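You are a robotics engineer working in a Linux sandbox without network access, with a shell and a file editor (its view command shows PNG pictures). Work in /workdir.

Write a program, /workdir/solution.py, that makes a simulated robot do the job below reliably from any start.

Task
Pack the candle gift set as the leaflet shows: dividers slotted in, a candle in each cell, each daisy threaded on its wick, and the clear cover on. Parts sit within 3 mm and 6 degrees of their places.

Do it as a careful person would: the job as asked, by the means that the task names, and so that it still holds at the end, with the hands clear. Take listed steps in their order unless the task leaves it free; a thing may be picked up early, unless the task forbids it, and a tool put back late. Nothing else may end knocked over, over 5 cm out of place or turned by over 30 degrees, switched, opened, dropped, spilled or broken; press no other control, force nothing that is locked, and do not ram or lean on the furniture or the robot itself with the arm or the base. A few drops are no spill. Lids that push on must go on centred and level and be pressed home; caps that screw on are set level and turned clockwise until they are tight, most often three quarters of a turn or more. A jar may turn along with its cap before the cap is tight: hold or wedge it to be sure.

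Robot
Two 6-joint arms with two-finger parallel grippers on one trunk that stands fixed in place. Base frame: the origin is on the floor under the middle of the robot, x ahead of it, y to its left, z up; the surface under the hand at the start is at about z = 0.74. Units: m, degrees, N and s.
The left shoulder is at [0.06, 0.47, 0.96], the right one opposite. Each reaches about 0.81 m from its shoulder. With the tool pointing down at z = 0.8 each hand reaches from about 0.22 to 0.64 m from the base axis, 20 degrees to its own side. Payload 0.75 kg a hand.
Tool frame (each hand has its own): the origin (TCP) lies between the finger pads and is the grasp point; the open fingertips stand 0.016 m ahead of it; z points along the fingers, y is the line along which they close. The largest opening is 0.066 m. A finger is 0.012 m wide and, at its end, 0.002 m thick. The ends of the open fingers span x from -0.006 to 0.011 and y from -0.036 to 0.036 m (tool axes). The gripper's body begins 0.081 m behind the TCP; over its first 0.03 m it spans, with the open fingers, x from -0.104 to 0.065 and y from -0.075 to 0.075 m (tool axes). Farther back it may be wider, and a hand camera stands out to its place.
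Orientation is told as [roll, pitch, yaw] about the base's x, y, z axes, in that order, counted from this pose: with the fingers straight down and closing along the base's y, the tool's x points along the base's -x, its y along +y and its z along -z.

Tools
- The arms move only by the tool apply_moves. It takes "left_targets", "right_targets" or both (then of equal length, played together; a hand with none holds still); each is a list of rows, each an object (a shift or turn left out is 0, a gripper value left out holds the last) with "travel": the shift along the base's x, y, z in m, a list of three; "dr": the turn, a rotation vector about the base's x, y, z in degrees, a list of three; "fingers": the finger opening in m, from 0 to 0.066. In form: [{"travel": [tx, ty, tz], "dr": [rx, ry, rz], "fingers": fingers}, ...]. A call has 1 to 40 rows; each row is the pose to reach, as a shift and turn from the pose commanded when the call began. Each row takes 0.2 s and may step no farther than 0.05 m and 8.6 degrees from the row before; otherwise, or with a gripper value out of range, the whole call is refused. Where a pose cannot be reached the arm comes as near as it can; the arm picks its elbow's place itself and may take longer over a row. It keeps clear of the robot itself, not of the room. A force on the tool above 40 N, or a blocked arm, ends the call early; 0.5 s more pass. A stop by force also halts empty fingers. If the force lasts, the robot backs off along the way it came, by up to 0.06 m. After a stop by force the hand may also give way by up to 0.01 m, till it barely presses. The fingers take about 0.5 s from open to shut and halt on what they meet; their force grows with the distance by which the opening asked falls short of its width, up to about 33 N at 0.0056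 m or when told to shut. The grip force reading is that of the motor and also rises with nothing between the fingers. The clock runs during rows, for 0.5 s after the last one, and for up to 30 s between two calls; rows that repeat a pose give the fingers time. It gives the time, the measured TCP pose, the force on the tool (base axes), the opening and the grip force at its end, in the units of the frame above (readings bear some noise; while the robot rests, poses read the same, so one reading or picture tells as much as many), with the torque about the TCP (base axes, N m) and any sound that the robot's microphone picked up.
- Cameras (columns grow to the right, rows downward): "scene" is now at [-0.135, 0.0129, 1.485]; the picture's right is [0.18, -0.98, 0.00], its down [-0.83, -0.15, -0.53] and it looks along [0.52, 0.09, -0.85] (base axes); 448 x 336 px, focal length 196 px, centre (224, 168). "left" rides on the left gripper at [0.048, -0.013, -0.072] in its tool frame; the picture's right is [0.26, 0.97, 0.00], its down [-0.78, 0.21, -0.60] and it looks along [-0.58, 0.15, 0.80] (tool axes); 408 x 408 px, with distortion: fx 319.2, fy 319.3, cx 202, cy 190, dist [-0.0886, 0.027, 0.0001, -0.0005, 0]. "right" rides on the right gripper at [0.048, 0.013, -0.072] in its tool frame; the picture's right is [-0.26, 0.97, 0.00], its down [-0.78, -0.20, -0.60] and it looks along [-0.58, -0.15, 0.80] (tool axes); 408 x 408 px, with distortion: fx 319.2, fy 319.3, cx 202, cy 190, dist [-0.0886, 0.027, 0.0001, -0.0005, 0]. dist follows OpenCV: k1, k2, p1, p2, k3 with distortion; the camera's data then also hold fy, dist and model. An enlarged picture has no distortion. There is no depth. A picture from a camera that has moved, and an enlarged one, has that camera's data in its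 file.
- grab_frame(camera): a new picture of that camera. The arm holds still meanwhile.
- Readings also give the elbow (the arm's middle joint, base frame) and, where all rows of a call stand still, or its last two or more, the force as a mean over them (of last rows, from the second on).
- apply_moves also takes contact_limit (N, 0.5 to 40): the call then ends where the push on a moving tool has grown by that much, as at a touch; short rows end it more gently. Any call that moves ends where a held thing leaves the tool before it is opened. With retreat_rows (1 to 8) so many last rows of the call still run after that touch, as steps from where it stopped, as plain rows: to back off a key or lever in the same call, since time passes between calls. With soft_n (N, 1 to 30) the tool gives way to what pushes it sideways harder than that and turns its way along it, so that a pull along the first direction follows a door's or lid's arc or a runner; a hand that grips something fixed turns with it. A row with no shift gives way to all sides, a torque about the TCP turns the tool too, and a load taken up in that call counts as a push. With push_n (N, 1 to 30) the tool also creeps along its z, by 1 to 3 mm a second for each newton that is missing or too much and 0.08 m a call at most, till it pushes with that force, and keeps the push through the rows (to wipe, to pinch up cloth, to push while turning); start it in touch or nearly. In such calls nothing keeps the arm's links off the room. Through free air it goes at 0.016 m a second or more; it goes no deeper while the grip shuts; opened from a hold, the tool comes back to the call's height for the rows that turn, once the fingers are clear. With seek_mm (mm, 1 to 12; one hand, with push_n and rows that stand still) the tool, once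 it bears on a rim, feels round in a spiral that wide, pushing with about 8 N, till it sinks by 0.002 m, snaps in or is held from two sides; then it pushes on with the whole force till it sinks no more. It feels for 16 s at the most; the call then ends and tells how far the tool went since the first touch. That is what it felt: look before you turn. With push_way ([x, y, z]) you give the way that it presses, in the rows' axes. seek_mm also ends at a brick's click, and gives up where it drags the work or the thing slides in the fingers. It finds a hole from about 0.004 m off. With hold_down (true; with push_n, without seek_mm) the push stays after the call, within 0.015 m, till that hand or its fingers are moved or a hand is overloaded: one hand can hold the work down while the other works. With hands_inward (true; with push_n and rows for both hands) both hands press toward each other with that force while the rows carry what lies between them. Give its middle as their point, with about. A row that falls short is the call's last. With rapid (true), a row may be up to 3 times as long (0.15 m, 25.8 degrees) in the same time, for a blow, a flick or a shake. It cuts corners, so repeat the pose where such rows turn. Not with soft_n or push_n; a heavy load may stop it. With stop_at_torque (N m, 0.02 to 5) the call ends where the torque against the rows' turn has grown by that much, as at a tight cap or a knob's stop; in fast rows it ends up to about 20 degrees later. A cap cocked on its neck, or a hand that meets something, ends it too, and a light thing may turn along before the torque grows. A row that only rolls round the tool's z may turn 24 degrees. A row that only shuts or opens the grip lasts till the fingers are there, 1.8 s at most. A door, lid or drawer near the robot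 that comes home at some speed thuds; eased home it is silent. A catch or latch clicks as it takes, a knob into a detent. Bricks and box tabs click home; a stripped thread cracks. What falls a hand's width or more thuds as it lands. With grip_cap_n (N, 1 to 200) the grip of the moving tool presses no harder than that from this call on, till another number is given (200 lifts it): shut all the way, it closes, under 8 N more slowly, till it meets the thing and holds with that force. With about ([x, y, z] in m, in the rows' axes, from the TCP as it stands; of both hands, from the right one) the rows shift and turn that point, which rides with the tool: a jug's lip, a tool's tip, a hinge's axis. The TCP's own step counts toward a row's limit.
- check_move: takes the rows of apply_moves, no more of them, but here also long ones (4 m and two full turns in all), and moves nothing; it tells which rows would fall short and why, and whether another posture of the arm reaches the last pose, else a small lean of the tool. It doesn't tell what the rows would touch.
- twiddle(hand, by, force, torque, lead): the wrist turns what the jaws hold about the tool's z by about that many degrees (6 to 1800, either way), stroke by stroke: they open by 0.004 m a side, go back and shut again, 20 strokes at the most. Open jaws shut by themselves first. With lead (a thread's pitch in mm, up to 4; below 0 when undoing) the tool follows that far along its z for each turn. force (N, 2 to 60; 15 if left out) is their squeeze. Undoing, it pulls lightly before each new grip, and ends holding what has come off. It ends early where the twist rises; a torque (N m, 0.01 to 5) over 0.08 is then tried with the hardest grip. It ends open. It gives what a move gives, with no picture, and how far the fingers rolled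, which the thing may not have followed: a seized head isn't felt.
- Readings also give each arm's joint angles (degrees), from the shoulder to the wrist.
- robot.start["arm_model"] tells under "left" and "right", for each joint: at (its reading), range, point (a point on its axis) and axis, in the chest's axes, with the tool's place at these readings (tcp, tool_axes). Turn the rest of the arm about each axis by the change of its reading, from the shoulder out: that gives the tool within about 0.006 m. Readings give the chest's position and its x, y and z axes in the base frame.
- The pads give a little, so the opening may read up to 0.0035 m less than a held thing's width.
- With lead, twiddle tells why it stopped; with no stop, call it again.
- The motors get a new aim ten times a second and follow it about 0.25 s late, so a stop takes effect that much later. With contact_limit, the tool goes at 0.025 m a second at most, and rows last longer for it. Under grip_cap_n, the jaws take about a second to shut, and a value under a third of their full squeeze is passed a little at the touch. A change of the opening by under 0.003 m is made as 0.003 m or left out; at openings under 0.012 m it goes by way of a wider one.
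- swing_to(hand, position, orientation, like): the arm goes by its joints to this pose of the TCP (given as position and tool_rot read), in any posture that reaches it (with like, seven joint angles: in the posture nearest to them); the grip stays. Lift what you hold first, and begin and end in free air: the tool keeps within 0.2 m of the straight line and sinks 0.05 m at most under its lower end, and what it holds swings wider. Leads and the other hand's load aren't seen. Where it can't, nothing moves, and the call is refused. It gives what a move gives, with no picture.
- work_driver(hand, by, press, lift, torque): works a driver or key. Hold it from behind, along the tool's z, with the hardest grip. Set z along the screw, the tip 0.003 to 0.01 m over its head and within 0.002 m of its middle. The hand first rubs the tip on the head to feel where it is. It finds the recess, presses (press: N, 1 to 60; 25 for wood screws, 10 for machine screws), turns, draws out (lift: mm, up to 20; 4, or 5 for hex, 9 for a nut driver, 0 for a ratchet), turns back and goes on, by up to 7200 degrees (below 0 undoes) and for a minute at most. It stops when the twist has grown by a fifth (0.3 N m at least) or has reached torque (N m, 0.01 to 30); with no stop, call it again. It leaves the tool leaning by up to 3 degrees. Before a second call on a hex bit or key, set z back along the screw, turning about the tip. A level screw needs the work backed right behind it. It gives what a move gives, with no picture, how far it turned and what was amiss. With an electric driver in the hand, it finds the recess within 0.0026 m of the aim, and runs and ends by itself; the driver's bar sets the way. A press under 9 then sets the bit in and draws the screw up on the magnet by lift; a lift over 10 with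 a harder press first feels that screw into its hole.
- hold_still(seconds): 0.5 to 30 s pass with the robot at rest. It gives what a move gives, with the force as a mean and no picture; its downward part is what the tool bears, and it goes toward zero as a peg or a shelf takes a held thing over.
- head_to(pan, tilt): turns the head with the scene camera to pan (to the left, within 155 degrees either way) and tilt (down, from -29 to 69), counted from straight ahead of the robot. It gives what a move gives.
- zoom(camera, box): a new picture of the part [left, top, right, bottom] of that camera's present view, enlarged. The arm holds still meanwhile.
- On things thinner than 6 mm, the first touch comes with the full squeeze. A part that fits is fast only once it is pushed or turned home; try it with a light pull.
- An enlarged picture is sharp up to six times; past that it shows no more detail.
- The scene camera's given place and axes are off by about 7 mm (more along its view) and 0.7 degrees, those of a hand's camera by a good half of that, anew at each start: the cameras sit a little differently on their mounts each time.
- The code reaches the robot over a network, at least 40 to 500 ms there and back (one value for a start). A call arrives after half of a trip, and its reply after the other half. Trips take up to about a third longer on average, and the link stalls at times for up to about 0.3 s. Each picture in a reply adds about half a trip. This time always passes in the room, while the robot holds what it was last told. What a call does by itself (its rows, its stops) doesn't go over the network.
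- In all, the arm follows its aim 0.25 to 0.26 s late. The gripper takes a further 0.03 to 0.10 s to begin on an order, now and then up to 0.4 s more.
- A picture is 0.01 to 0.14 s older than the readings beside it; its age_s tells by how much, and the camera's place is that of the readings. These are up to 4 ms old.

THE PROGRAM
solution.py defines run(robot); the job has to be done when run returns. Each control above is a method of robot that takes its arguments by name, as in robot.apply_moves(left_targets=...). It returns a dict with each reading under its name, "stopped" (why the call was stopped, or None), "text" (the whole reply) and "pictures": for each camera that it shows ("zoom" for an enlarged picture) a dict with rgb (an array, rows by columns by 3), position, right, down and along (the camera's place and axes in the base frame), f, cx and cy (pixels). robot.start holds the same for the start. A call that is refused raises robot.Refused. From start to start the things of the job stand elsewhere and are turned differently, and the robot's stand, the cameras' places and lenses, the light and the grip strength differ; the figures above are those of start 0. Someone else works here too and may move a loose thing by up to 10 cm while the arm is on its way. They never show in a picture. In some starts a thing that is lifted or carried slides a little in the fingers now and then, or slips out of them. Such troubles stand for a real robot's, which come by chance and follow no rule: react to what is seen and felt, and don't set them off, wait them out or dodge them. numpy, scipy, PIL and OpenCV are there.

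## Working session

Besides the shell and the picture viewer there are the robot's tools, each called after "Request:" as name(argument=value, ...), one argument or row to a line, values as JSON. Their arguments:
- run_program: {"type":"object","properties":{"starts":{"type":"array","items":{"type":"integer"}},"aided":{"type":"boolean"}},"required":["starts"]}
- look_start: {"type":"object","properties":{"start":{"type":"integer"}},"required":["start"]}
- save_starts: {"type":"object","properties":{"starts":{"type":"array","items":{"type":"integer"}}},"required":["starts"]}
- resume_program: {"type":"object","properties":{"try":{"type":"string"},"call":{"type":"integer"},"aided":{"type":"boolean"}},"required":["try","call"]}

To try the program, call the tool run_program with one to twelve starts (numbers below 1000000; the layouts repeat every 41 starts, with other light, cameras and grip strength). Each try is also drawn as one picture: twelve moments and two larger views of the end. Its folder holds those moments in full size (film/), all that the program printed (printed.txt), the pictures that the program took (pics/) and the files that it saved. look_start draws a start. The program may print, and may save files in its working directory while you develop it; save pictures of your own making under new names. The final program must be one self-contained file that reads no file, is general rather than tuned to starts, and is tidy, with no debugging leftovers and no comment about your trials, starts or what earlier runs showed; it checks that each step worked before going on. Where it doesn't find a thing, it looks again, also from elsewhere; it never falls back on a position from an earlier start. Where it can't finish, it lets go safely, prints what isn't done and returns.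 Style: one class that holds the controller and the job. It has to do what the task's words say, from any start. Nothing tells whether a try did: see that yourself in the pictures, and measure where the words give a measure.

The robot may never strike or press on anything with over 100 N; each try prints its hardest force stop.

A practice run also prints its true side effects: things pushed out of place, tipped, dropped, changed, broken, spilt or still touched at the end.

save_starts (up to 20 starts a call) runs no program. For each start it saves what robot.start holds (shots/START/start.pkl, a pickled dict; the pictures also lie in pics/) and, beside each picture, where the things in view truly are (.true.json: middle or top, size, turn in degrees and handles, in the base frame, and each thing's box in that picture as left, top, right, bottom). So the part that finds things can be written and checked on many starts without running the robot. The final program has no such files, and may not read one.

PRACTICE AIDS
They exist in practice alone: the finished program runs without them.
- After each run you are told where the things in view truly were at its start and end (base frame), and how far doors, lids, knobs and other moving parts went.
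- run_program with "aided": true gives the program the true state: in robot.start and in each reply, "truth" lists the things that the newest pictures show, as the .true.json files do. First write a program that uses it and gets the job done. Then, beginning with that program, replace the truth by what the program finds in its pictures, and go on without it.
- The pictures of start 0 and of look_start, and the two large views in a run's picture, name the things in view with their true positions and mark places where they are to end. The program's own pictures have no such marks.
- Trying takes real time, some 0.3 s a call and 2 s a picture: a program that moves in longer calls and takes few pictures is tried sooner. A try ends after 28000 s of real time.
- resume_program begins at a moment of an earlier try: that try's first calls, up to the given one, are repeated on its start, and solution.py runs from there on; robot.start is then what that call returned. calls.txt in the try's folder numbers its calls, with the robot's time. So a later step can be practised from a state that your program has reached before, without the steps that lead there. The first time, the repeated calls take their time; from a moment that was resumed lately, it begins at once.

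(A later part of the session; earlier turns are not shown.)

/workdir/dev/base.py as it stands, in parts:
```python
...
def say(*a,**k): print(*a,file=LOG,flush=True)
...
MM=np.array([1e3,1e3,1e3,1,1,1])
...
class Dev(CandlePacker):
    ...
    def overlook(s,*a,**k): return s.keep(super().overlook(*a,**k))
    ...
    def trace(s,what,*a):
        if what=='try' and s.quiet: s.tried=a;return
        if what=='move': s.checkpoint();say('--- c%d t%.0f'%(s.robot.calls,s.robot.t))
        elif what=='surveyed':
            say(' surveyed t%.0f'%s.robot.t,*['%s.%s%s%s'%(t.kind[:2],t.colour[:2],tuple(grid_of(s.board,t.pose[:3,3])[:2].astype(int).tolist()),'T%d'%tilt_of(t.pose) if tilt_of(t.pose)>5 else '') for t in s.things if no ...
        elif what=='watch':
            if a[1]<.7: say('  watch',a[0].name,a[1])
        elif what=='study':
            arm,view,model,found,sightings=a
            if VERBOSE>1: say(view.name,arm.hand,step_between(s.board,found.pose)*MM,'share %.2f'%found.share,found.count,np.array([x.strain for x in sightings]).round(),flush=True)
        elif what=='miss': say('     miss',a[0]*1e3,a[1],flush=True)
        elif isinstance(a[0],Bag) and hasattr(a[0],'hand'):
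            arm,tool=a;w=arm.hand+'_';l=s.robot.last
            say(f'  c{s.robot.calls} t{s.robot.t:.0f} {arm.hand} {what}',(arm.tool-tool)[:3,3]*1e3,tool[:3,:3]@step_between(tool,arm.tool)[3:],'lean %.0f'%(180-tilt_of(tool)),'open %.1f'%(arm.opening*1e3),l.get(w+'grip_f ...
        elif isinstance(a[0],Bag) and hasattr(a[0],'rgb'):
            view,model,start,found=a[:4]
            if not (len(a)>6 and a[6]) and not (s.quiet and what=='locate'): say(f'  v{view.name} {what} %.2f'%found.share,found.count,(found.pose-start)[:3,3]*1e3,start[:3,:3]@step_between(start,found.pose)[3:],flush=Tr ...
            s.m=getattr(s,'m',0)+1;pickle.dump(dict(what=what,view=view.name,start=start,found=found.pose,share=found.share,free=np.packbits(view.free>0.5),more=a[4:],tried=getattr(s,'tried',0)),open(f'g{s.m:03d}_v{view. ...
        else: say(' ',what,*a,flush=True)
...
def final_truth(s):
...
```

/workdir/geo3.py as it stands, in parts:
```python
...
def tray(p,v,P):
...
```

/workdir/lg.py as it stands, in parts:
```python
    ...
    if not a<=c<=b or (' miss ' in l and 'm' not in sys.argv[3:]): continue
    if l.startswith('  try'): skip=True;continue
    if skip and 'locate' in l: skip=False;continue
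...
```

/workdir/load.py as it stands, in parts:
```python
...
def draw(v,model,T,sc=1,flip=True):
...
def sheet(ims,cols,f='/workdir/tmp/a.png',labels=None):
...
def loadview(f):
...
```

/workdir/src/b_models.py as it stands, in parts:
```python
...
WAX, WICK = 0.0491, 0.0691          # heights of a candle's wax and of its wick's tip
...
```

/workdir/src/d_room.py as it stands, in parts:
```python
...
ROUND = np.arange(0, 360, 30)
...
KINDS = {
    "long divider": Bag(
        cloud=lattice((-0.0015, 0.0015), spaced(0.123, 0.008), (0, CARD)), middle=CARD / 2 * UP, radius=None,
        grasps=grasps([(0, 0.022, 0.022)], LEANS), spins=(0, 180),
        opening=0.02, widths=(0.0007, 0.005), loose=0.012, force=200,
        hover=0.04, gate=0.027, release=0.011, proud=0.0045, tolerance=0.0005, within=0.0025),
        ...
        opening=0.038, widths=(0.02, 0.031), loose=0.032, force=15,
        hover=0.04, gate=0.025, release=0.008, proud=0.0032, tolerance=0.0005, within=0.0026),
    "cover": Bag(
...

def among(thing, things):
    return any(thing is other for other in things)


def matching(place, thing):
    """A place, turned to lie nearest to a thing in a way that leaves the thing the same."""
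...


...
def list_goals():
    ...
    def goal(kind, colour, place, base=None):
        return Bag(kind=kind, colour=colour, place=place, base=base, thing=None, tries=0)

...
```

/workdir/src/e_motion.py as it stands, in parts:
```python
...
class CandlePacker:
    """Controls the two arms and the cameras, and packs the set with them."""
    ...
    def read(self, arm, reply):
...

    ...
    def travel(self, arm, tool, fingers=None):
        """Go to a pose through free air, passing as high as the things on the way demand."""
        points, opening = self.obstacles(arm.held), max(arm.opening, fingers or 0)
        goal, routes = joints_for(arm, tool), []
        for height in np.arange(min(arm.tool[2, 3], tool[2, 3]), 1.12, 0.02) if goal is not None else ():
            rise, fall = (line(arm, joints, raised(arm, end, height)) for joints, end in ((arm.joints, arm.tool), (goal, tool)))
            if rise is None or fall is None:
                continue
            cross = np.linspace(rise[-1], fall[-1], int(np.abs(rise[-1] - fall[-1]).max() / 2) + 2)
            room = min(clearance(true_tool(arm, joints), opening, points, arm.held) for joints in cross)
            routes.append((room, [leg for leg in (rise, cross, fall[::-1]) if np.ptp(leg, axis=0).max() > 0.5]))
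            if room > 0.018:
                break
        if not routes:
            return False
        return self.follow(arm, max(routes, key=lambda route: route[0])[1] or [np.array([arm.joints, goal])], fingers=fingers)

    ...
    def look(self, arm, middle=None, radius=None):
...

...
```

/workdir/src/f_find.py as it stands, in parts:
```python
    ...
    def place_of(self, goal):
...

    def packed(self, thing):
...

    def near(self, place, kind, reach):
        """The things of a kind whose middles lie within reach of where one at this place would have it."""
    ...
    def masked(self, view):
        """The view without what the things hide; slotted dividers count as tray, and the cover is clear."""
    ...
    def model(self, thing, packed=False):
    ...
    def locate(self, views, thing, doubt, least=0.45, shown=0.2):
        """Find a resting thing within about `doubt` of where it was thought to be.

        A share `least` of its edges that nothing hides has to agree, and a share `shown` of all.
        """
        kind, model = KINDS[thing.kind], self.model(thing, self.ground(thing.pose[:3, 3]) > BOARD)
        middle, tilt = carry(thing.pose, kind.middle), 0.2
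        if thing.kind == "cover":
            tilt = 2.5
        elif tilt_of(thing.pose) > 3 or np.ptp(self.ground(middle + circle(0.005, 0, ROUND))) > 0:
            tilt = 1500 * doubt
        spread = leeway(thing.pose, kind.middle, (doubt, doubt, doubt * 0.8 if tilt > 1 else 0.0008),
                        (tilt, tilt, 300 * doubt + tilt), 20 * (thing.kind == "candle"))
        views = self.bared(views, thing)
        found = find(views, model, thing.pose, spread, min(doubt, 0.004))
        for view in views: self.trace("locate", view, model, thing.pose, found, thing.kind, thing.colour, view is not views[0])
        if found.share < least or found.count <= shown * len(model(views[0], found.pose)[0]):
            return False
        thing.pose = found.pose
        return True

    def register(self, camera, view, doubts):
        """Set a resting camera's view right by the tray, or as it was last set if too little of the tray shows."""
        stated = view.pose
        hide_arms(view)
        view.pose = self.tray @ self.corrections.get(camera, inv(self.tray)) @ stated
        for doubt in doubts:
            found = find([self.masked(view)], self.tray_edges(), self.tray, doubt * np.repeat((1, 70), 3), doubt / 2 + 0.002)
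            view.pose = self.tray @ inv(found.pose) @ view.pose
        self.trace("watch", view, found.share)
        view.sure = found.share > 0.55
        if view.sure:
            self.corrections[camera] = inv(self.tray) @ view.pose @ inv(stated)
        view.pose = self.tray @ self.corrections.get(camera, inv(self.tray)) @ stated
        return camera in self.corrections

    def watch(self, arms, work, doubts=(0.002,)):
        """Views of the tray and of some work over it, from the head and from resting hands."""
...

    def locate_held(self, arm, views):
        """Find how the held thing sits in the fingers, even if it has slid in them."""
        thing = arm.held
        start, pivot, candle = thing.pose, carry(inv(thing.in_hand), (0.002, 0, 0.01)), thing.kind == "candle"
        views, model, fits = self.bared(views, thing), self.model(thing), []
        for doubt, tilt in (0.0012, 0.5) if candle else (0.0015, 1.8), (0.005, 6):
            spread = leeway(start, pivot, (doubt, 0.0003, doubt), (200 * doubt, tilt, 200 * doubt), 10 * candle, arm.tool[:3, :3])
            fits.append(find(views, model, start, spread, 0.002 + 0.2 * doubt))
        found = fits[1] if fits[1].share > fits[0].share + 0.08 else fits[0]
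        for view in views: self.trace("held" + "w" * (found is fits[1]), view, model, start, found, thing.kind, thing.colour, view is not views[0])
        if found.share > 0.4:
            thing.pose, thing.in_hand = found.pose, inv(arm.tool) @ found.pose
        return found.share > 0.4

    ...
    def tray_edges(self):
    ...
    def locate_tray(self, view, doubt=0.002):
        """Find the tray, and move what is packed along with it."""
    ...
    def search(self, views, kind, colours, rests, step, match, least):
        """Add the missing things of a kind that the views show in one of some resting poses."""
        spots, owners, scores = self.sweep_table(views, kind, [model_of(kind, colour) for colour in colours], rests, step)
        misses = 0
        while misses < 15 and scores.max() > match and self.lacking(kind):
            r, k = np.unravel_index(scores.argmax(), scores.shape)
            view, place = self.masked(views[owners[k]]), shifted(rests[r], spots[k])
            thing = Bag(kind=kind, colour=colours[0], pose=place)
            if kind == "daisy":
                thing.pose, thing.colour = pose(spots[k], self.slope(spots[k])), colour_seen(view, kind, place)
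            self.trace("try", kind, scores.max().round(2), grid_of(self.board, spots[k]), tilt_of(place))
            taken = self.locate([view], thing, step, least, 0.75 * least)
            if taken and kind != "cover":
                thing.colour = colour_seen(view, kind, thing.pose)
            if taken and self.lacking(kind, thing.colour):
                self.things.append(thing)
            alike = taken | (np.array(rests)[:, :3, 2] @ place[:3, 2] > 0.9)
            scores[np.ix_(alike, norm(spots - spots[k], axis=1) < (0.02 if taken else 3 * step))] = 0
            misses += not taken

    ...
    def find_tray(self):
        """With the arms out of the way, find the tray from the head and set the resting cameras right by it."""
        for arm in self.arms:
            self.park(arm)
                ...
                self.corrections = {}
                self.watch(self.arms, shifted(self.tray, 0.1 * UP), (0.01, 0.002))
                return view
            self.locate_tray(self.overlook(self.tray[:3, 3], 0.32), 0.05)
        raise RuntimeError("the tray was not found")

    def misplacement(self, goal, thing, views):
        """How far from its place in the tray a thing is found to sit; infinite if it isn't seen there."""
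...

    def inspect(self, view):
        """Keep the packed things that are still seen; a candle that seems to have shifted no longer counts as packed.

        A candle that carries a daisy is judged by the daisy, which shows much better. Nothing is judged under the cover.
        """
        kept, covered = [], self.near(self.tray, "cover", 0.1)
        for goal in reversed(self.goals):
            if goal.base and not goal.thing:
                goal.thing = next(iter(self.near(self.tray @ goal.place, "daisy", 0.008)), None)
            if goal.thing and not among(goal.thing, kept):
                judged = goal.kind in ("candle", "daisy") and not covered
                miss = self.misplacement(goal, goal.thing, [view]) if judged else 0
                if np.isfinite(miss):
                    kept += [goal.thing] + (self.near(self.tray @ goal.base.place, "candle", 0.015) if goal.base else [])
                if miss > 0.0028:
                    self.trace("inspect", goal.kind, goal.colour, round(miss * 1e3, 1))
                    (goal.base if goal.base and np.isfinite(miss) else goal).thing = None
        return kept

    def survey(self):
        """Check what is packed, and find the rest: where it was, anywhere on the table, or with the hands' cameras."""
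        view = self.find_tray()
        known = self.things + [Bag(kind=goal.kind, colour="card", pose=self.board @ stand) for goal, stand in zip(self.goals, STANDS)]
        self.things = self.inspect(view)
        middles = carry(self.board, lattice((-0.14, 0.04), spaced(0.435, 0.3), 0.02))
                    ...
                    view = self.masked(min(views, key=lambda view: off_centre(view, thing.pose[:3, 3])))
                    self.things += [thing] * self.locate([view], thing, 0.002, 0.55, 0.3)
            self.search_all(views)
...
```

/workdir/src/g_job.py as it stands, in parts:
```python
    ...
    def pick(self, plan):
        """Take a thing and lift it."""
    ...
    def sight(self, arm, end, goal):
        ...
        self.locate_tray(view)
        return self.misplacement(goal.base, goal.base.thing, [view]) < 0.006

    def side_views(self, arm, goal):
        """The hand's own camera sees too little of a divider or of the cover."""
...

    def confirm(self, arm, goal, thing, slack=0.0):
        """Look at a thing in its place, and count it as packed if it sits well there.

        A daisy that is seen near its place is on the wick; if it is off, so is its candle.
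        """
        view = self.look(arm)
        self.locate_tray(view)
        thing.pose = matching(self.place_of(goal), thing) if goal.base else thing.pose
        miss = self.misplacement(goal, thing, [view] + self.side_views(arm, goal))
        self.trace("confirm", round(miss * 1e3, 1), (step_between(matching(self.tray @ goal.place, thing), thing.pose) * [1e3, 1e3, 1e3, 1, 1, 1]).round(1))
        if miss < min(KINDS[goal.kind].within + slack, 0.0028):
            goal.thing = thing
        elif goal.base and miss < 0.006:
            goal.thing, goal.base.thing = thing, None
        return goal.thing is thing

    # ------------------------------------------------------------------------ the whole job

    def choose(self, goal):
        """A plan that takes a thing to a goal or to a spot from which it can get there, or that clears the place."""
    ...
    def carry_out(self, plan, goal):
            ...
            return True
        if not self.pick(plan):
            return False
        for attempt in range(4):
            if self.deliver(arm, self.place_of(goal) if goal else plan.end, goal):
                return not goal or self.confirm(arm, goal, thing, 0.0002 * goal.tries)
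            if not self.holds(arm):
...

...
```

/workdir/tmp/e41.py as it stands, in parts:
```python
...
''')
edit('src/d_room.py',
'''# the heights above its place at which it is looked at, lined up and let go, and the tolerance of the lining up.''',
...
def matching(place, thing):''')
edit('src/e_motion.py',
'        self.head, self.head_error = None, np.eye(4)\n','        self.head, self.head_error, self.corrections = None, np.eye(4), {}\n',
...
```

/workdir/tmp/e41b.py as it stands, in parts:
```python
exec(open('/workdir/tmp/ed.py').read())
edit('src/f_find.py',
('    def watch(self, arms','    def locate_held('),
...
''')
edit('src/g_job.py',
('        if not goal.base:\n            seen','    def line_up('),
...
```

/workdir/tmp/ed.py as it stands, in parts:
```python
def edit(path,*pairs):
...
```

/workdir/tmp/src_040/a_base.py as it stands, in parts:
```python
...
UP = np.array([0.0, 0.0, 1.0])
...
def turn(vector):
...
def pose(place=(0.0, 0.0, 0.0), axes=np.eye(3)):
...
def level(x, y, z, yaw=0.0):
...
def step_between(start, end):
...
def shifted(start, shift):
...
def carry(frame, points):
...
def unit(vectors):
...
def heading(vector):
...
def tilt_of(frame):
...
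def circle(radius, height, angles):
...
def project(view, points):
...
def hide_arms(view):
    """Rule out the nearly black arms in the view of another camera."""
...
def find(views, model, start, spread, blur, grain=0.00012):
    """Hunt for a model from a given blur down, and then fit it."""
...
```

View /workdir/tmp/a.png

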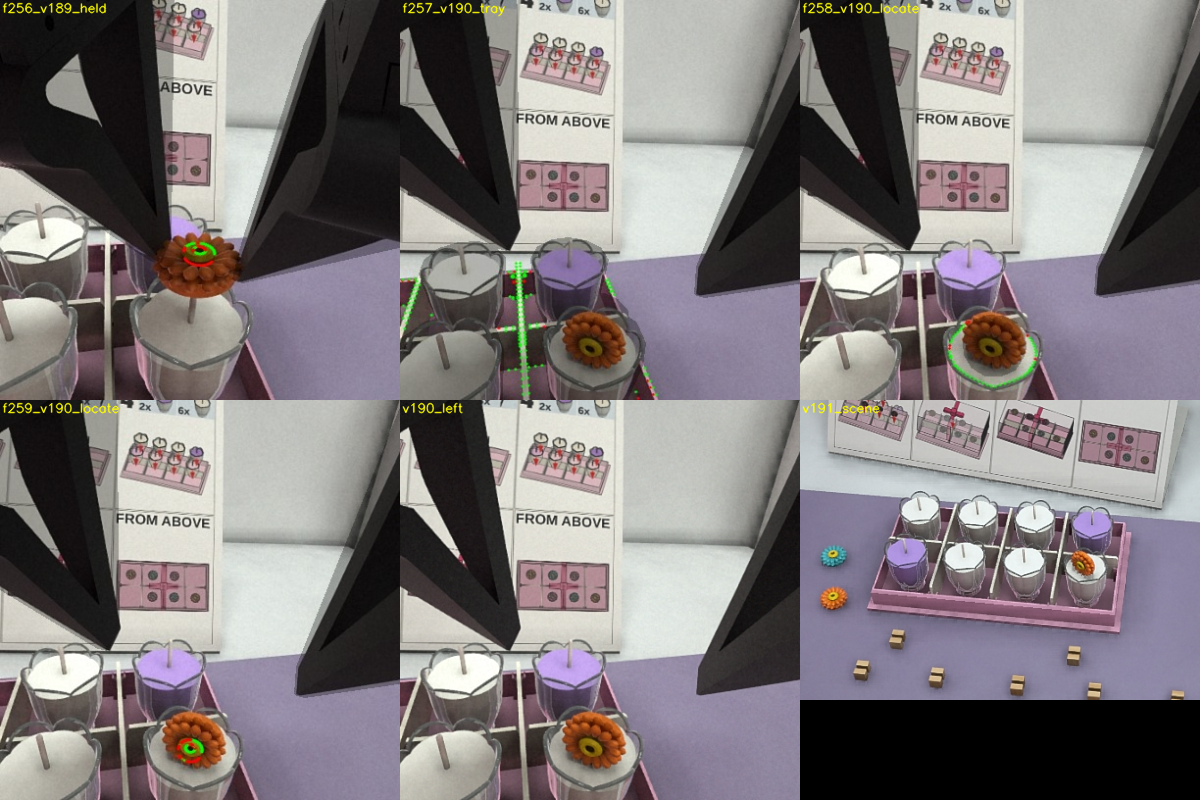

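```bash
cd /workdir && python3 - <<'EOF'
exec(open('load.py').read())
d=pickle.load(open('runs/040_start14/v191_scene.pkl','rb'))
for t in d['truth']:
    if 'daisy' in t['name'] or 'candle' in t['name']: print(t['name'],carry(inv(d['tray']),t['centre'])*1e3,t.get('tilt'),t.get('yaw'),t.get('size'))
print(d['truth'][0].keys())
EOF
ls runs/040_start14/*.pk | tail -14; sed -n 468,520p runs/040_start14/log.txt | grep -v miss | cut -c1-150
```

```text
ivory tulip candle [ 28.25 -21.5   38.85] 0 -76.0 [0.044, 0.043, 0.069]
orange wax daisy [-65.08 180.28   3.48] 0 158.0 [0.027, 0.027, 0.009]
ivory tulip candle [-34.87  41.39  38.7 ] 0 -47.0 [0.044, 0.043, 0.069]
teal wax daisy [ -7.12 198.39   3.51] 0 49.0 [0.027, 0.027, 0.009]
ivory tulip candle [ 26.02 102.5   38.67] 0 14.0 [0.044, 0.043, 0.069]
lilac tulip candle [ 26.36 -83.5   38.94] 0 150.0 [0.044, 0.043, 0.069]
lilac tulip candle [-35.98 102.39  38.61] 0 21.0 [0.044, 0.043, 0.069]
ivory tulip candle [-35.64 -83.61  38.88] 0 76.0 [0.044, 0.043, 0.069]
ivory tulip candle [-33.75 -20.61  38.79] 0 30.0 [0.044, 0.043, 0.069]
ivory tulip candle [27.14 39.5  38.76] 0 180.0 [0.044, 0.043, 0.069]
orange wax daisy [-40.67 -81.58  66.87] 90 57.0 [0.027, 0.027, 0.009]
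dict_keys(['name', 'centre', 'size', 'yaw', 'tilt', 'foot_top_z'])
runs/040_start14/state0352.pk
runs/040_start14/state0370.pk
runs/040_start14/state0387.pk
runs/040_start14/state0416.pk
runs/040_start14/state0462.pk
runs/040_start14/state0479.pk
runs/040_start14/state0494.pk
runs/040_start14/state0511.pk
runs/040_start14/state0527.pk
runs/040_start14/state0543.pk
runs/040_start14/state0570.pk
runs/040_start14/state0595.pk
runs/040_start14/state0620.pk
runs/040_start14/state0645.pk
  plan daisy orange left direct [-60. 172.  -1.] 0
  v233 locate 0.89 80 [-1.01 -0.14  0.53] [ 0.   -0.02  0.  ]
  c530 t768 left at grasp [-1.53  0.14  2.63] [0.09 0.15 0.23] lean 0 open 38.0 0.1 [-3.6, 1.0, 9.5]
  c531 t770 left gripped [-0.84  0.65  2.53] [0.12 0.02 0.33] lean 0 open 26.0 13.2 [-2.0, 1.1, 9.9]
  c532 t771 left lifted [1.24 0.08 2.27] [-0.09 -0.46  0.3 ] lean 0 open 26.0 13.7 [1.6, -0.6, -4.3]
  c533 t774 left hover [-0.38 -0.95 -0.66] [-0.12 -0.22 -0.26] lean 0 open 26.0 13.4 [-8.8, 3.2, 1.4]
  v234 held 0.75 73 [ 0.98 -0.56 -1.14] [-0.02  0.03 -0.  ]
  v234 tray 0.77 138 [-0.37  0.36 -0.49] [ 0.08 -0.03  0.06]
  v234 locate 0.95 89 [-0.99  0.42  1.05] [-0.03 -0.06  0.06]
  c537 t781 left gate [ 0.55 -0.39 -0.84] [ 0.12  0.2  -0.  ] lean 0 open 26.0 13.4 [1.5, -0.7, 1.7]
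  v235 held 0.75 73 [-0.2   0.01  0.28] [-0.02 -0.   -0.  ]
  lined [ 0.1 -0.4 -0.6  0.1  0.1  0. ]
  c539 t783 left sunk [-0.02  0.09 10.11] [0. 0. 0.] lean 0 open 26.0 13.5 [1.4, -1.0, 2.2]
  seated [ 0.   0.1 10.1  0.2  0.  -0. ]
  v236 tray 0.75 215 [ 0.5  -0.27 -0.71] [0.08 0.07 0.06]
  v236 locate 0.87 61 [-1.57  0.49  1.43] [ 0.04 -0.08 -0.16]
  v236 locate 0.60 53 [-0.26 -0.16 -0.54] [-0.  0.  0.]
  confirm 0.5 [-0.3 -0.1 -0.5  0.   0.  -0. ]
--- c543 t787
  FAILED daisy orange 1
  v237 tray 0.88 669 [ 0.03 -0.09 -0.44] [-0.06 -0.02 -0.04]
 surveyed t791 co.ri(-78, 383) lack 0 1 0
  survey cpu 9
--- c570 t791
  FAILED daisy orange 2
  v262 tray 0.88 667 [ 0.01  0.01 -0.45] [-0.06 -0.02 -0.  ]
 surveyed t791 co.ri(-78, 383) lack 0 1 0
  survey cpu 9
--- c595 t791
  FAILED daisy orange 3
  v287 tray 0.88 667 [ 0.    0.   -0.46] [-0.06 -0.02  0.  ]
 surveyed t791 co.ri(-78, 383) lack 0 1 0
  survey cpu 9
--- c620 t791
  FAILED daisy orange 4
  v312 tray 0.87 659 [-0.01 -0.01 -0.44] [-0.06 -0.02 -0.  ]
 surveyed t791 co.ri(-78, 383) lack 0 1 0
  survey cpu 9
--- c645 t791
  FAILED daisy orange 5
  v337 tray 0.88 666 [-0.01  0.   -0.43] [-0.06 -0.02  0.  ]
 surveyed t791 co.ri(-78, 383) lack 0 1 0
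  survey cpu 9
END t791
```

```bash
cd /workdir && cat > tmp/e42.py <<'EOF'
exec(open('/workdir/tmp/ed.py').read())
edit('src/d_room.py',
'def among(thing, things):','''# How a daisy may rest on a candle's wax: threaded, or leaning on the wick.
PERCHES = [np.eye(4)] + [level(0, 0, 0, yaw) @ pose((0.002, 0, 0.01), turn((0, 50, 0))) for yaw in ROUND]


def among(thing, things):''',
'release=0.008, proud=0.0032, tolerance=0.0005, within=0.0026','release=0.008, proud=0.0032, tolerance=0.0005, within=0.0025')
edit('src/f_find.py',
'''        """With the arms out of the way, find the tray from the head and set the resting cameras right by it."""''',
'''        """With the arms out of the way, find the tray; gives views of it from the head and from the resting hands."""''',
'''                self.watch(self.arms, shifted(self.tray, 0.1 * UP), (0.01, 0.002))
                return view
''','''                return [view] + self.watch(self.arms, shifted(self.tray, 0.1 * UP), (0.01, 0.002))[1:]
''',
'''        if found.share < least or found.count <= shown * len(model(views[0], found.pose)[0]):
            return False
        thing.pose = found.pose
        return True
''','''        if found.share < least or found.count <= shown * len(model(views[0], found.pose)[0]):
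            return 0
        thing.pose = found.pose
        return found.share
''',
'''        """Find a resting thing within about `doubt` of where it was thought to be.

        A share `least` of its edges that nothing hides has to agree, and a share `shown` of all.
''','''        """Find a resting thing within about `doubt` of where it was thought to be, and tell how well it matches.

        A share `least` of its edges that nothing hides has to agree, and a share `shown` of all; else this gives 0.
''',
('    def misplacement(self','    def survey(self'),
'''    def misplacement(self, thing, place, views):
        """How far from a place a thing is found to sit; infinite if it isn't seen there."""
        before, place = thing.pose, matching(place, thing)
        thing.pose = place
        if not self.locate(views, thing, 0.002):
            thing.pose = before
            return np.inf
        miss = (thing.pose - place)[:3, 3]
        return max(norm(miss[:2]), abs(miss[2]) - 0.001)

    def perched(self, goal, views):
        """The daisy that lies on a goal's candle without being known to be threaded, if one is seen."""
        best, found = 0, None
        for view, perch in product(views, PERCHES):
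            daisy = Bag(kind="daisy", colour=goal.colour, pose=self.place_of(goal) @ perch)
            if unit((view.pose - daisy.pose)[:3, 3]) @ daisy.pose[:3, 2] > 0.5:
                if (share := self.locate([view], daisy, 0.004, 0.65, 0.5)) > best:
                    best, found = share, daisy
        return found

    def inspect(self, views):
        """The things in the tray that are still seen; a candle that seems to have shifted no longer counts as packed.

        A candle that carries a daisy is judged by the daisy, which shows much better. Nothing is judged under the cover.
        """
        kept, covered = [], self.near(self.tray, "cover", 0.1)
        for goal in reversed(self.goals):
            if goal.thing and not among(goal.thing, kept):
                judged = goal.kind in ("candle", "daisy") and not covered
                miss = self.misplacement(goal.thing, self.tray @ goal.place, views[:1]) if judged else 0
                if np.isfinite(miss):
                    kept += [goal.thing] + (self.near(self.tray @ goal.base.place, "candle", 0.015) if goal.base else [])
                if miss > 0.0028:
                    self.trace("inspect", goal.kind, goal.colour, round(miss * 1e3, 1))
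                    (goal.base if goal.base and np.isfinite(miss) else goal).thing = None
            if goal.base and goal.base.thing and goal.tried and not goal.thing and (daisy := self.perched(goal, views)):
                kept += [daisy, goal.base.thing]
        return kept

''',
'''        view = self.find_tray()
        known =''','''        views = self.find_tray()
        known =''',
'self.things = self.inspect(view)','self.things = self.inspect(views)',
'self.things += [thing] * self.locate([view], thing, 0.002, 0.55, 0.3)','self.things += [thing] * bool(self.locate([view], thing, 0.002, 0.55, 0.3))',
'taken = self.locate([view], thing, step, least, 0.75 * least)','taken = bool(self.locate([view], thing, step, least, 0.75 * least))')
edit('src/d_room.py','base=base, thing=None, tries=0)','base=base, thing=None, tried=False, tries=0)')
edit('src/g_job.py',
'self.misplacement(goal.base, goal.base.thing, [view]) < 0.006','self.misplacement(goal.base.thing, self.place_of(goal.base), [view]) < 0.006',
('    def confirm(self','    # ---'),
'''    def confirm(self, arm, goal, thing, slack=0.0):
        """Look at a thing in its place, and count it as packed if it sits well there.

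        Where a threaded daisy is off its cell's middle, its candle has to be set right again.
        """
        view = self.look(arm)
        self.locate_tray(view)
        if goal.base:
            thing.pose = matching(self.place_of(goal), thing)
            self.misplacement(goal.base.thing, self.place_of(goal.base), [view])
        miss = self.misplacement(thing, self.place_of(goal), [view] + self.side_views(arm, goal))
        self.trace("confirm", round(miss * 1e3, 1), (step_between(matching(self.tray @ goal.place, thing), thing.pose) * [1e3, 1e3, 1e3, 1, 1, 1]).round(1))
        if miss < min(KINDS[goal.kind].within + slack, 0.0028):
            goal.thing = thing
            if goal.base and norm((thing.pose - self.tray @ goal.place)[:2, 3]) > 0.0026:
                goal.base.thing = None
        return goal.thing is thing

''',
'''        if not self.pick(plan):
            return False
''','''        if not self.pick(plan):
            return False
        if goal:
            goal.tried = True
''')
EOF
python3 tmp/e42.py; grep -n "tried" src/*.py
```

```text
src/d_room.py:143:        return Bag(kind=kind, colour=colour, place=place, base=base, thing=None, tried=False, tries=0)
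src/f_find.py:224:            if goal.base and goal.base.thing and goal.tried and not goal.thing and (daisy := self.perched(goal, views)):
src/g_job.py:223:            goal.tried = True
```

```bash
cd /workdir && cat > tmp/e42b.py <<'EOF'
exec(open('/workdir/tmp/ed.py').read())
edit('src/d_room.py','thing=None, tried=False, tries=0)','thing=None, tries=0)')
edit('src/g_job.py','''        if goal:
            goal.tried = True
''','')
edit('src/f_find.py','goal.base.thing and goal.tried and','goal.base.thing and goal.tries and',
'''                    (goal.base if goal.base and np.isfinite(miss) else goal).thing = None
''','''                    undone = goal.base if goal.base and np.isfinite(miss) else goal
                    undone.thing, undone.tries = None, undone.tries + 1
''')
edit('src/e_motion.py','if room > 0.018:','if room > 0.018 or np.ptp(cross, axis=0).max() < 1:')
EOF
python3 tmp/e42b.py; cat > dev/t42.py <<'EOF'
class Dev2(Dev):
    force=False;spoil=False
    def confirm(s,arm,goal,thing,slack=None):
        if slack is None and s.force and goal.kind=='candle': return False
        return super().confirm(arm,goal,thing,slack or 0)
    def line_up(s,arm,end,goal):
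        KINDS['daisy'].proud=.0032
        if s.spoil and goal is s.goals[s.victim]:
            end=shifted(end,circle(.0035,0,s.rng.uniform(0,360)));ok=super().line_up(arm,end,goal)
            if ok: s.spoil=False;KINDS['daisy'].proud=.03;say('  SPOILED')
            return ok
        return super().line_up(arm,end,goal)
    def pack(s,kinds):
        if kinds[-1]!='daisy': return super().pack(kinds)
        s.spoil=s.rng.uniform()<.6;s.victim=17-s.rng.integers(0,4)
        try: super().pack(kinds)
        except RuntimeError as e:
            say('  DAISY STAGE FAILED',e);print('daisy stage failed')
            if sum(not g.thing for g in s.goals)>2 or s.goals[s.victim].thing: raise
            s.goals[s.victim].kind='skip';return
        s.force=True;say('  FORCED')
        for k in s.rng.choice(6,2,False): s.goals[12+k].base.thing=None
        super().pack(kinds);s.force=False
def run(robot):
    s=Dev2(robot);t=time.process_time();s.rng=np.random.default_rng(int(abs(robot.start['left_position'][0])*1e4))
    try: s.run()
    except Exception:
        import traceback;say(traceback.format_exc());print(traceback.format_exc()[-600:])
    say('END t%.0f'%s.robot.t);print('t%.0f cpu %.0f'%(s.robot.t,time.process_time()-t),'tries',[g.tries for g in s.goals]);final_truth(s)
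EOF
python3 build.py dev/base.py dev/t42.py
cat > tmp/t.py <<'EOF'
exec(open('load.py').read())
CandlePacker.trace=lambda s,*a:None
s=CandlePacker.__new__(CandlePacker);s.__dict__.update(pickle.load(open('runs/040_start14/state0543.pk','rb')));s.corrections={}
v=loadview('runs/040_start14/v237_scene.pkl');t=time.time()
for g in s.goals: g.tries=1
k=s.inspect([v]);print(len(k),time.time()-t,[(x.kind,(carry(inv(s.tray),x.pose[:3,3])*1e3).round(),round(tilt_of(x.pose))) for x in k if x.kind=='daisy'])
s.things=k;g=[g for g in s.goals if not g.thing][0];p,direct=s.choose(g);print(direct,p and (p.arm.hand,[180-tilt_of(t) for t in p.tools],p.merit))
v=loadview('runs/040_start14/v191_scene.pkl');s.tray=v.info['tray']
for g in s.goals[12:18]: print(s.perched(g,[v]) is not None)
print(s.register('scene',v,(.01,.002)),v.sure)
EOF
python3 tmp/t.py
```

```text
1780 lines
18 1.3265893459320068 [('daisy', array([30., 93., 54.]), 0), ('daisy', array([-30.,  32.,  54.]), 0), ('daisy', array([31., 31., 54.]), 0), ('daisy', array([-30., -31.,  54.]), 0), ('daisy', array([ 33., -31.,  54.]), 0), ('daisy', array([-44., -84.,  65.]), 71)]
True ('left', [np.float64(40.42527801726601), np.float64(34.99124308001407)], np.float64(0.005770318452443113))
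False
False
False
False
False
False
False False
```

```bash
cd /workdir && cat > tmp/t.py <<'EOF'
exec(open('load.py').read())
L=[]
def tr(s,what,*a):
    if what=='watch': print('watch',a[1])
    if what=='locate': L.append(a)
CandlePacker.trace=tr
s=CandlePacker.__new__(CandlePacker);s.__dict__.update(pickle.load(open('runs/040_start14/state0543.pk','rb')));s.corrections={}
ims=[];lab=[]
for n in ('237','191'):
  v=loadview(f'runs/040_start14/v{n}_scene.pkl');print(v.info['tray'][:3,3],s.tray[:3,3]);print(s.locate_tray(v,.003))
  g=s.goals[12];L.clear();s.perched(g,[v])
  for a in L:
    f=a[3];print(round(f.share,2),f.count,(carry(inv(s.place_of(g)),carry(f.pose,.0045*UP))*1e3).round(1),round(tilt_of(f.pose)),round(heading(f.pose[:,2])),round(heading(a[2][:,2])))
  for a in sorted(L,key=lambda a:-a[3].share)[:3]:
    im=draw(v,a[1],a[3].pose,8);c=(project(v,s.place_of(g)[:3,3]+.01*UP)*8).astype(int);ims.append(im[c[1]-170:c[1]+170,c[0]-170:c[0]+170])
  print(s.register('scene',v,(.01,.002)),v.sure)
sheet(ims,3)
EOF
python3 tmp/t.py
```

```text
[0.52 0.17 0.75] [0.52 0.17 0.75]
True
0.55 56 [-14.5  -1.    4.8] 0 152 163
0.54 55 [ 5.7  2.6 11.2] 62 132 137
0.48 45 [ 2.8  4.4 12.4] 55 160 167
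0.59 54 [ 9.9  0.6 10.7] 53 -160 -163
0.27 26 [-3.7 15.8 10.2] 50 -141 -133
0.63 47 [-7.8 10.7 14.3] 57 -88 -103
0.46 34 [ 2.8 -0.4 12.4] 54 102 107
watch 0.8623087621696801
True True
[0.52 0.17 0.75] [0.52 0.17 0.75]
True
0.58 58 [-15.   -0.7   4.8] 0 158 164
0.51 52 [ 5.6  2.3 11.6] 56 135 137
0.43 40 [ 3.1  0.4 13.9] 56 162 167
0.33 27 [-3.1 17.  11.7] 51 -152 -163
0.26 24 [-3.4 15.5  9.5] 47 -136 -133
0.59 44 [-7.9 10.8 14.2] 56 -87 -103
0.5 24 [18.6 -1.9 12.6] 69 90 107
watch 0.8111587982832618
True True
```

View /workdir/tmp/a.png

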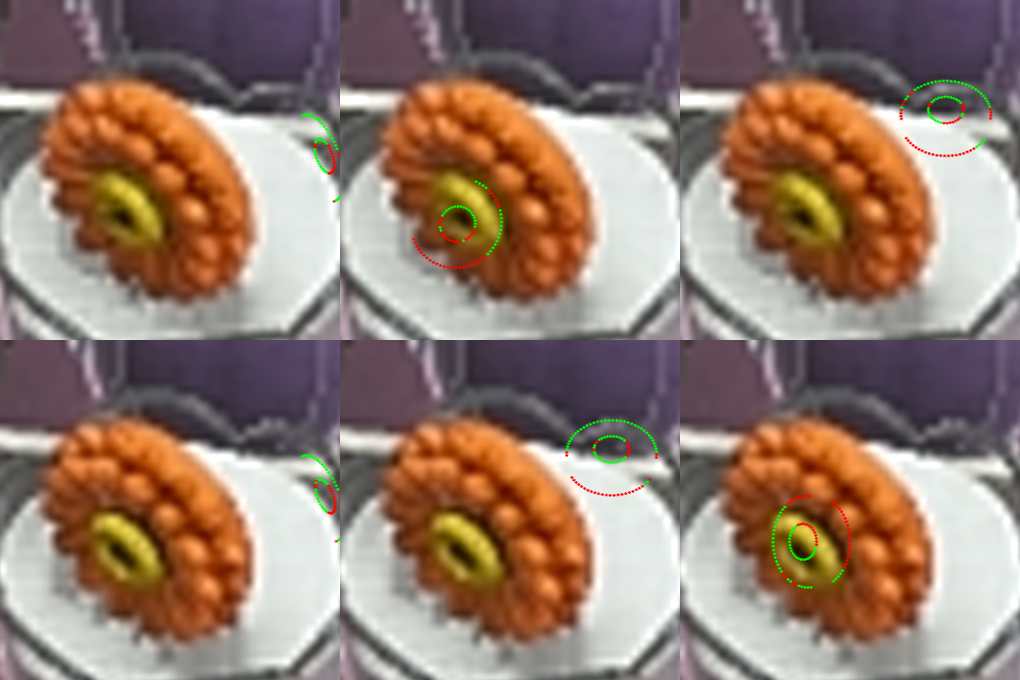

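```bash
cd /workdir && cat > tmp/e42c.py <<'EOF'
exec(open('/workdir/tmp/ed.py').read())
edit('src/d_room.py',('# How a daisy may rest','def among('),'')
edit('src/f_find.py',
('    def perched(self','    def survey(self'),
'''    def inspect(self, view):
        """The packed things that are still seen; a candle that seems to have shifted no longer counts as packed.

        A candle that carries a daisy is judged by the daisy, which shows much better. Nothing is judged under the cover.
        """
        kept, covered = [], self.near(self.tray, "cover", 0.1)
        for goal in self.goals:
            if goal.thing:
                place = self.tray @ goal.place
                shows = goal.base or goal.kind == "candle" and not self.near(shifted(place, WAX * UP), "daisy", 0.02)
                miss = self.misplacement(goal.thing, place, [view]) if shows and not covered else 0
                if np.isfinite(miss):
                    kept += [goal.thing] + (self.near(self.tray @ goal.base.place, "candle", 0.015) if goal.base else [])
                if miss > 0.0028:
                    self.trace("inspect", goal.kind, goal.colour, round(miss * 1e3, 1))
                    undone = goal.base if goal.base and np.isfinite(miss) else goal
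                    undone.thing, undone.tries = None, undone.tries + 1
        return [thing for thing in self.things if among(thing, kept)]

''',
'''        """With the arms out of the way, find the tray; gives views of it from the head and from the resting hands."""''',
'''        """With the arms out of the way, find the tray from the head and set the resting cameras right by it."""''',
'''                return [view] + self.watch(self.arms, shifted(self.tray, 0.1 * UP), (0.01, 0.002))[1:]
''','''                self.watch(self.arms, shifted(self.tray, 0.1 * UP))
                return view
''',
'''            return 0
        thing.pose = found.pose
        return found.share
''','''            return False
        thing.pose = found.pose
        return True
''',
'''        """Find a resting thing within about `doubt` of where it was thought to be, and tell how well it matches.

        A share `least` of its edges that nothing hides has to agree, and a share `shown` of all; else this gives 0.
''','''        """Find a resting thing within about `doubt` of where it was thought to be.

        A share `least` of its edges that nothing hides has to agree, and a share `shown` of all.
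''',
'''        views = self.find_tray()
        known =''','''        view = self.find_tray()
        known =''',
'self.things = self.inspect(views)','self.things = self.inspect(view)',
'[thing] * bool(self.locate([view], thing, 0.002, 0.55, 0.3))','[thing] * self.locate([view], thing, 0.002, 0.55, 0.3)',
'taken = bool(self.locate([view], thing, step, least, 0.75 * least))','taken = self.locate([view], thing, step, least, 0.75 * least)',
('    def register(self','    def locate_held('),
'''    def register(self, camera, view):
        """Set a resting camera's view right by the tray, or as it was last set if too little of the tray shows."""
        hide_arms(view)
        stated, known, best = view.pose, camera in self.corrections, 0.55
        start = self.tray @ self.corrections[camera] @ stated if known else stated
        for doubts in [(0.002,)] if known else [(0.003, 0.002), (0.006, 0.002), (0.01, 0.002)]:
            view.pose = start
            for doubt in doubts:
                found = find([self.masked(view)], self.tray_edges(), self.tray, doubt * np.repeat((1, 70), 3), doubt / 2 + 0.002)
                view.pose = self.tray @ inv(found.pose) @ view.pose
            self.trace("watch", view, found.share, camera, doubts, step_between(start, view.pose))
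            if found.share > best:
                best, self.corrections[camera] = found.share, inv(self.tray) @ view.pose @ inv(stated)
            if best > 0.75:
                break
        if camera not in self.corrections:
            return False
        view.pose, view.sure = self.tray @ self.corrections[camera] @ stated, best > 0.55
        return True

    def watch(self, arms, work):
        """Views of the tray and of some work over it, from the head and from resting hands."""
        middle = carry(self.tray, 0.04 * UP)
        views = {"scene": self.overlook(middle, 0.17)}
        views.update((arm.hand, self.look(arm, (middle + work[:3, 3]) / 2, 0.13)) for arm in arms)
        return [view for camera, view in views.items() if self.register(camera, view)]

''')
edit('dev/base.py',"            if a[1]<.7: say('  watch',a[0].name,a[1])","            say('  watch',a[0].name,'%.2f'%a[1],a[2],a[3],a[4]*MM)")
edit('dev/t42.py','s.spoil=s.rng.uniform()<.6','s.spoil=False')
edit('lg.py',"    if l.startswith('  try')","    if l.startswith('  watch') and 'w' not in sys.argv[3:]: continue\n    if l.startswith('  try')")
EOF
python3 tmp/e42c.py; python3 build.py dev/base.py dev/t42.py
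cat > tmp/t.py <<'EOF'
exec(open('load.py').read())
def tr(s,what,*a):
    if what=='watch': print('watch',a[1],a[3],a[4]*MM)
    if what=='inspect': print(a)
CandlePacker.trace=tr
s=CandlePacker.__new__(CandlePacker);s.__dict__.update(pickle.load(open('runs/040_start14/state0543.pk','rb')));s.corrections={}
v=loadview('runs/040_start14/v237_scene.pkl');t=time.time();s.locate_tray(v,.003)
k=s.inspect(v);print(len(k),time.time()-t)
print(s.register('scene',v),v.sure);v=loadview('runs/040_start14/v191_scene.pkl');print(s.register('scene',v),v.sure)
EOF
python3 tmp/t.py
```

```text
1771 lines
17 1.1974942684173584
watch 0.8713286713286713 (0.003, 0.002) [ 0.43 -1.47 -0.88 -0.08 -0.02  0.01]
True True
watch 0.8793103448275862 (0.002,) [ 0.12 -0.43  0.04 -0.02 -0.   -0.  ]
True True
```

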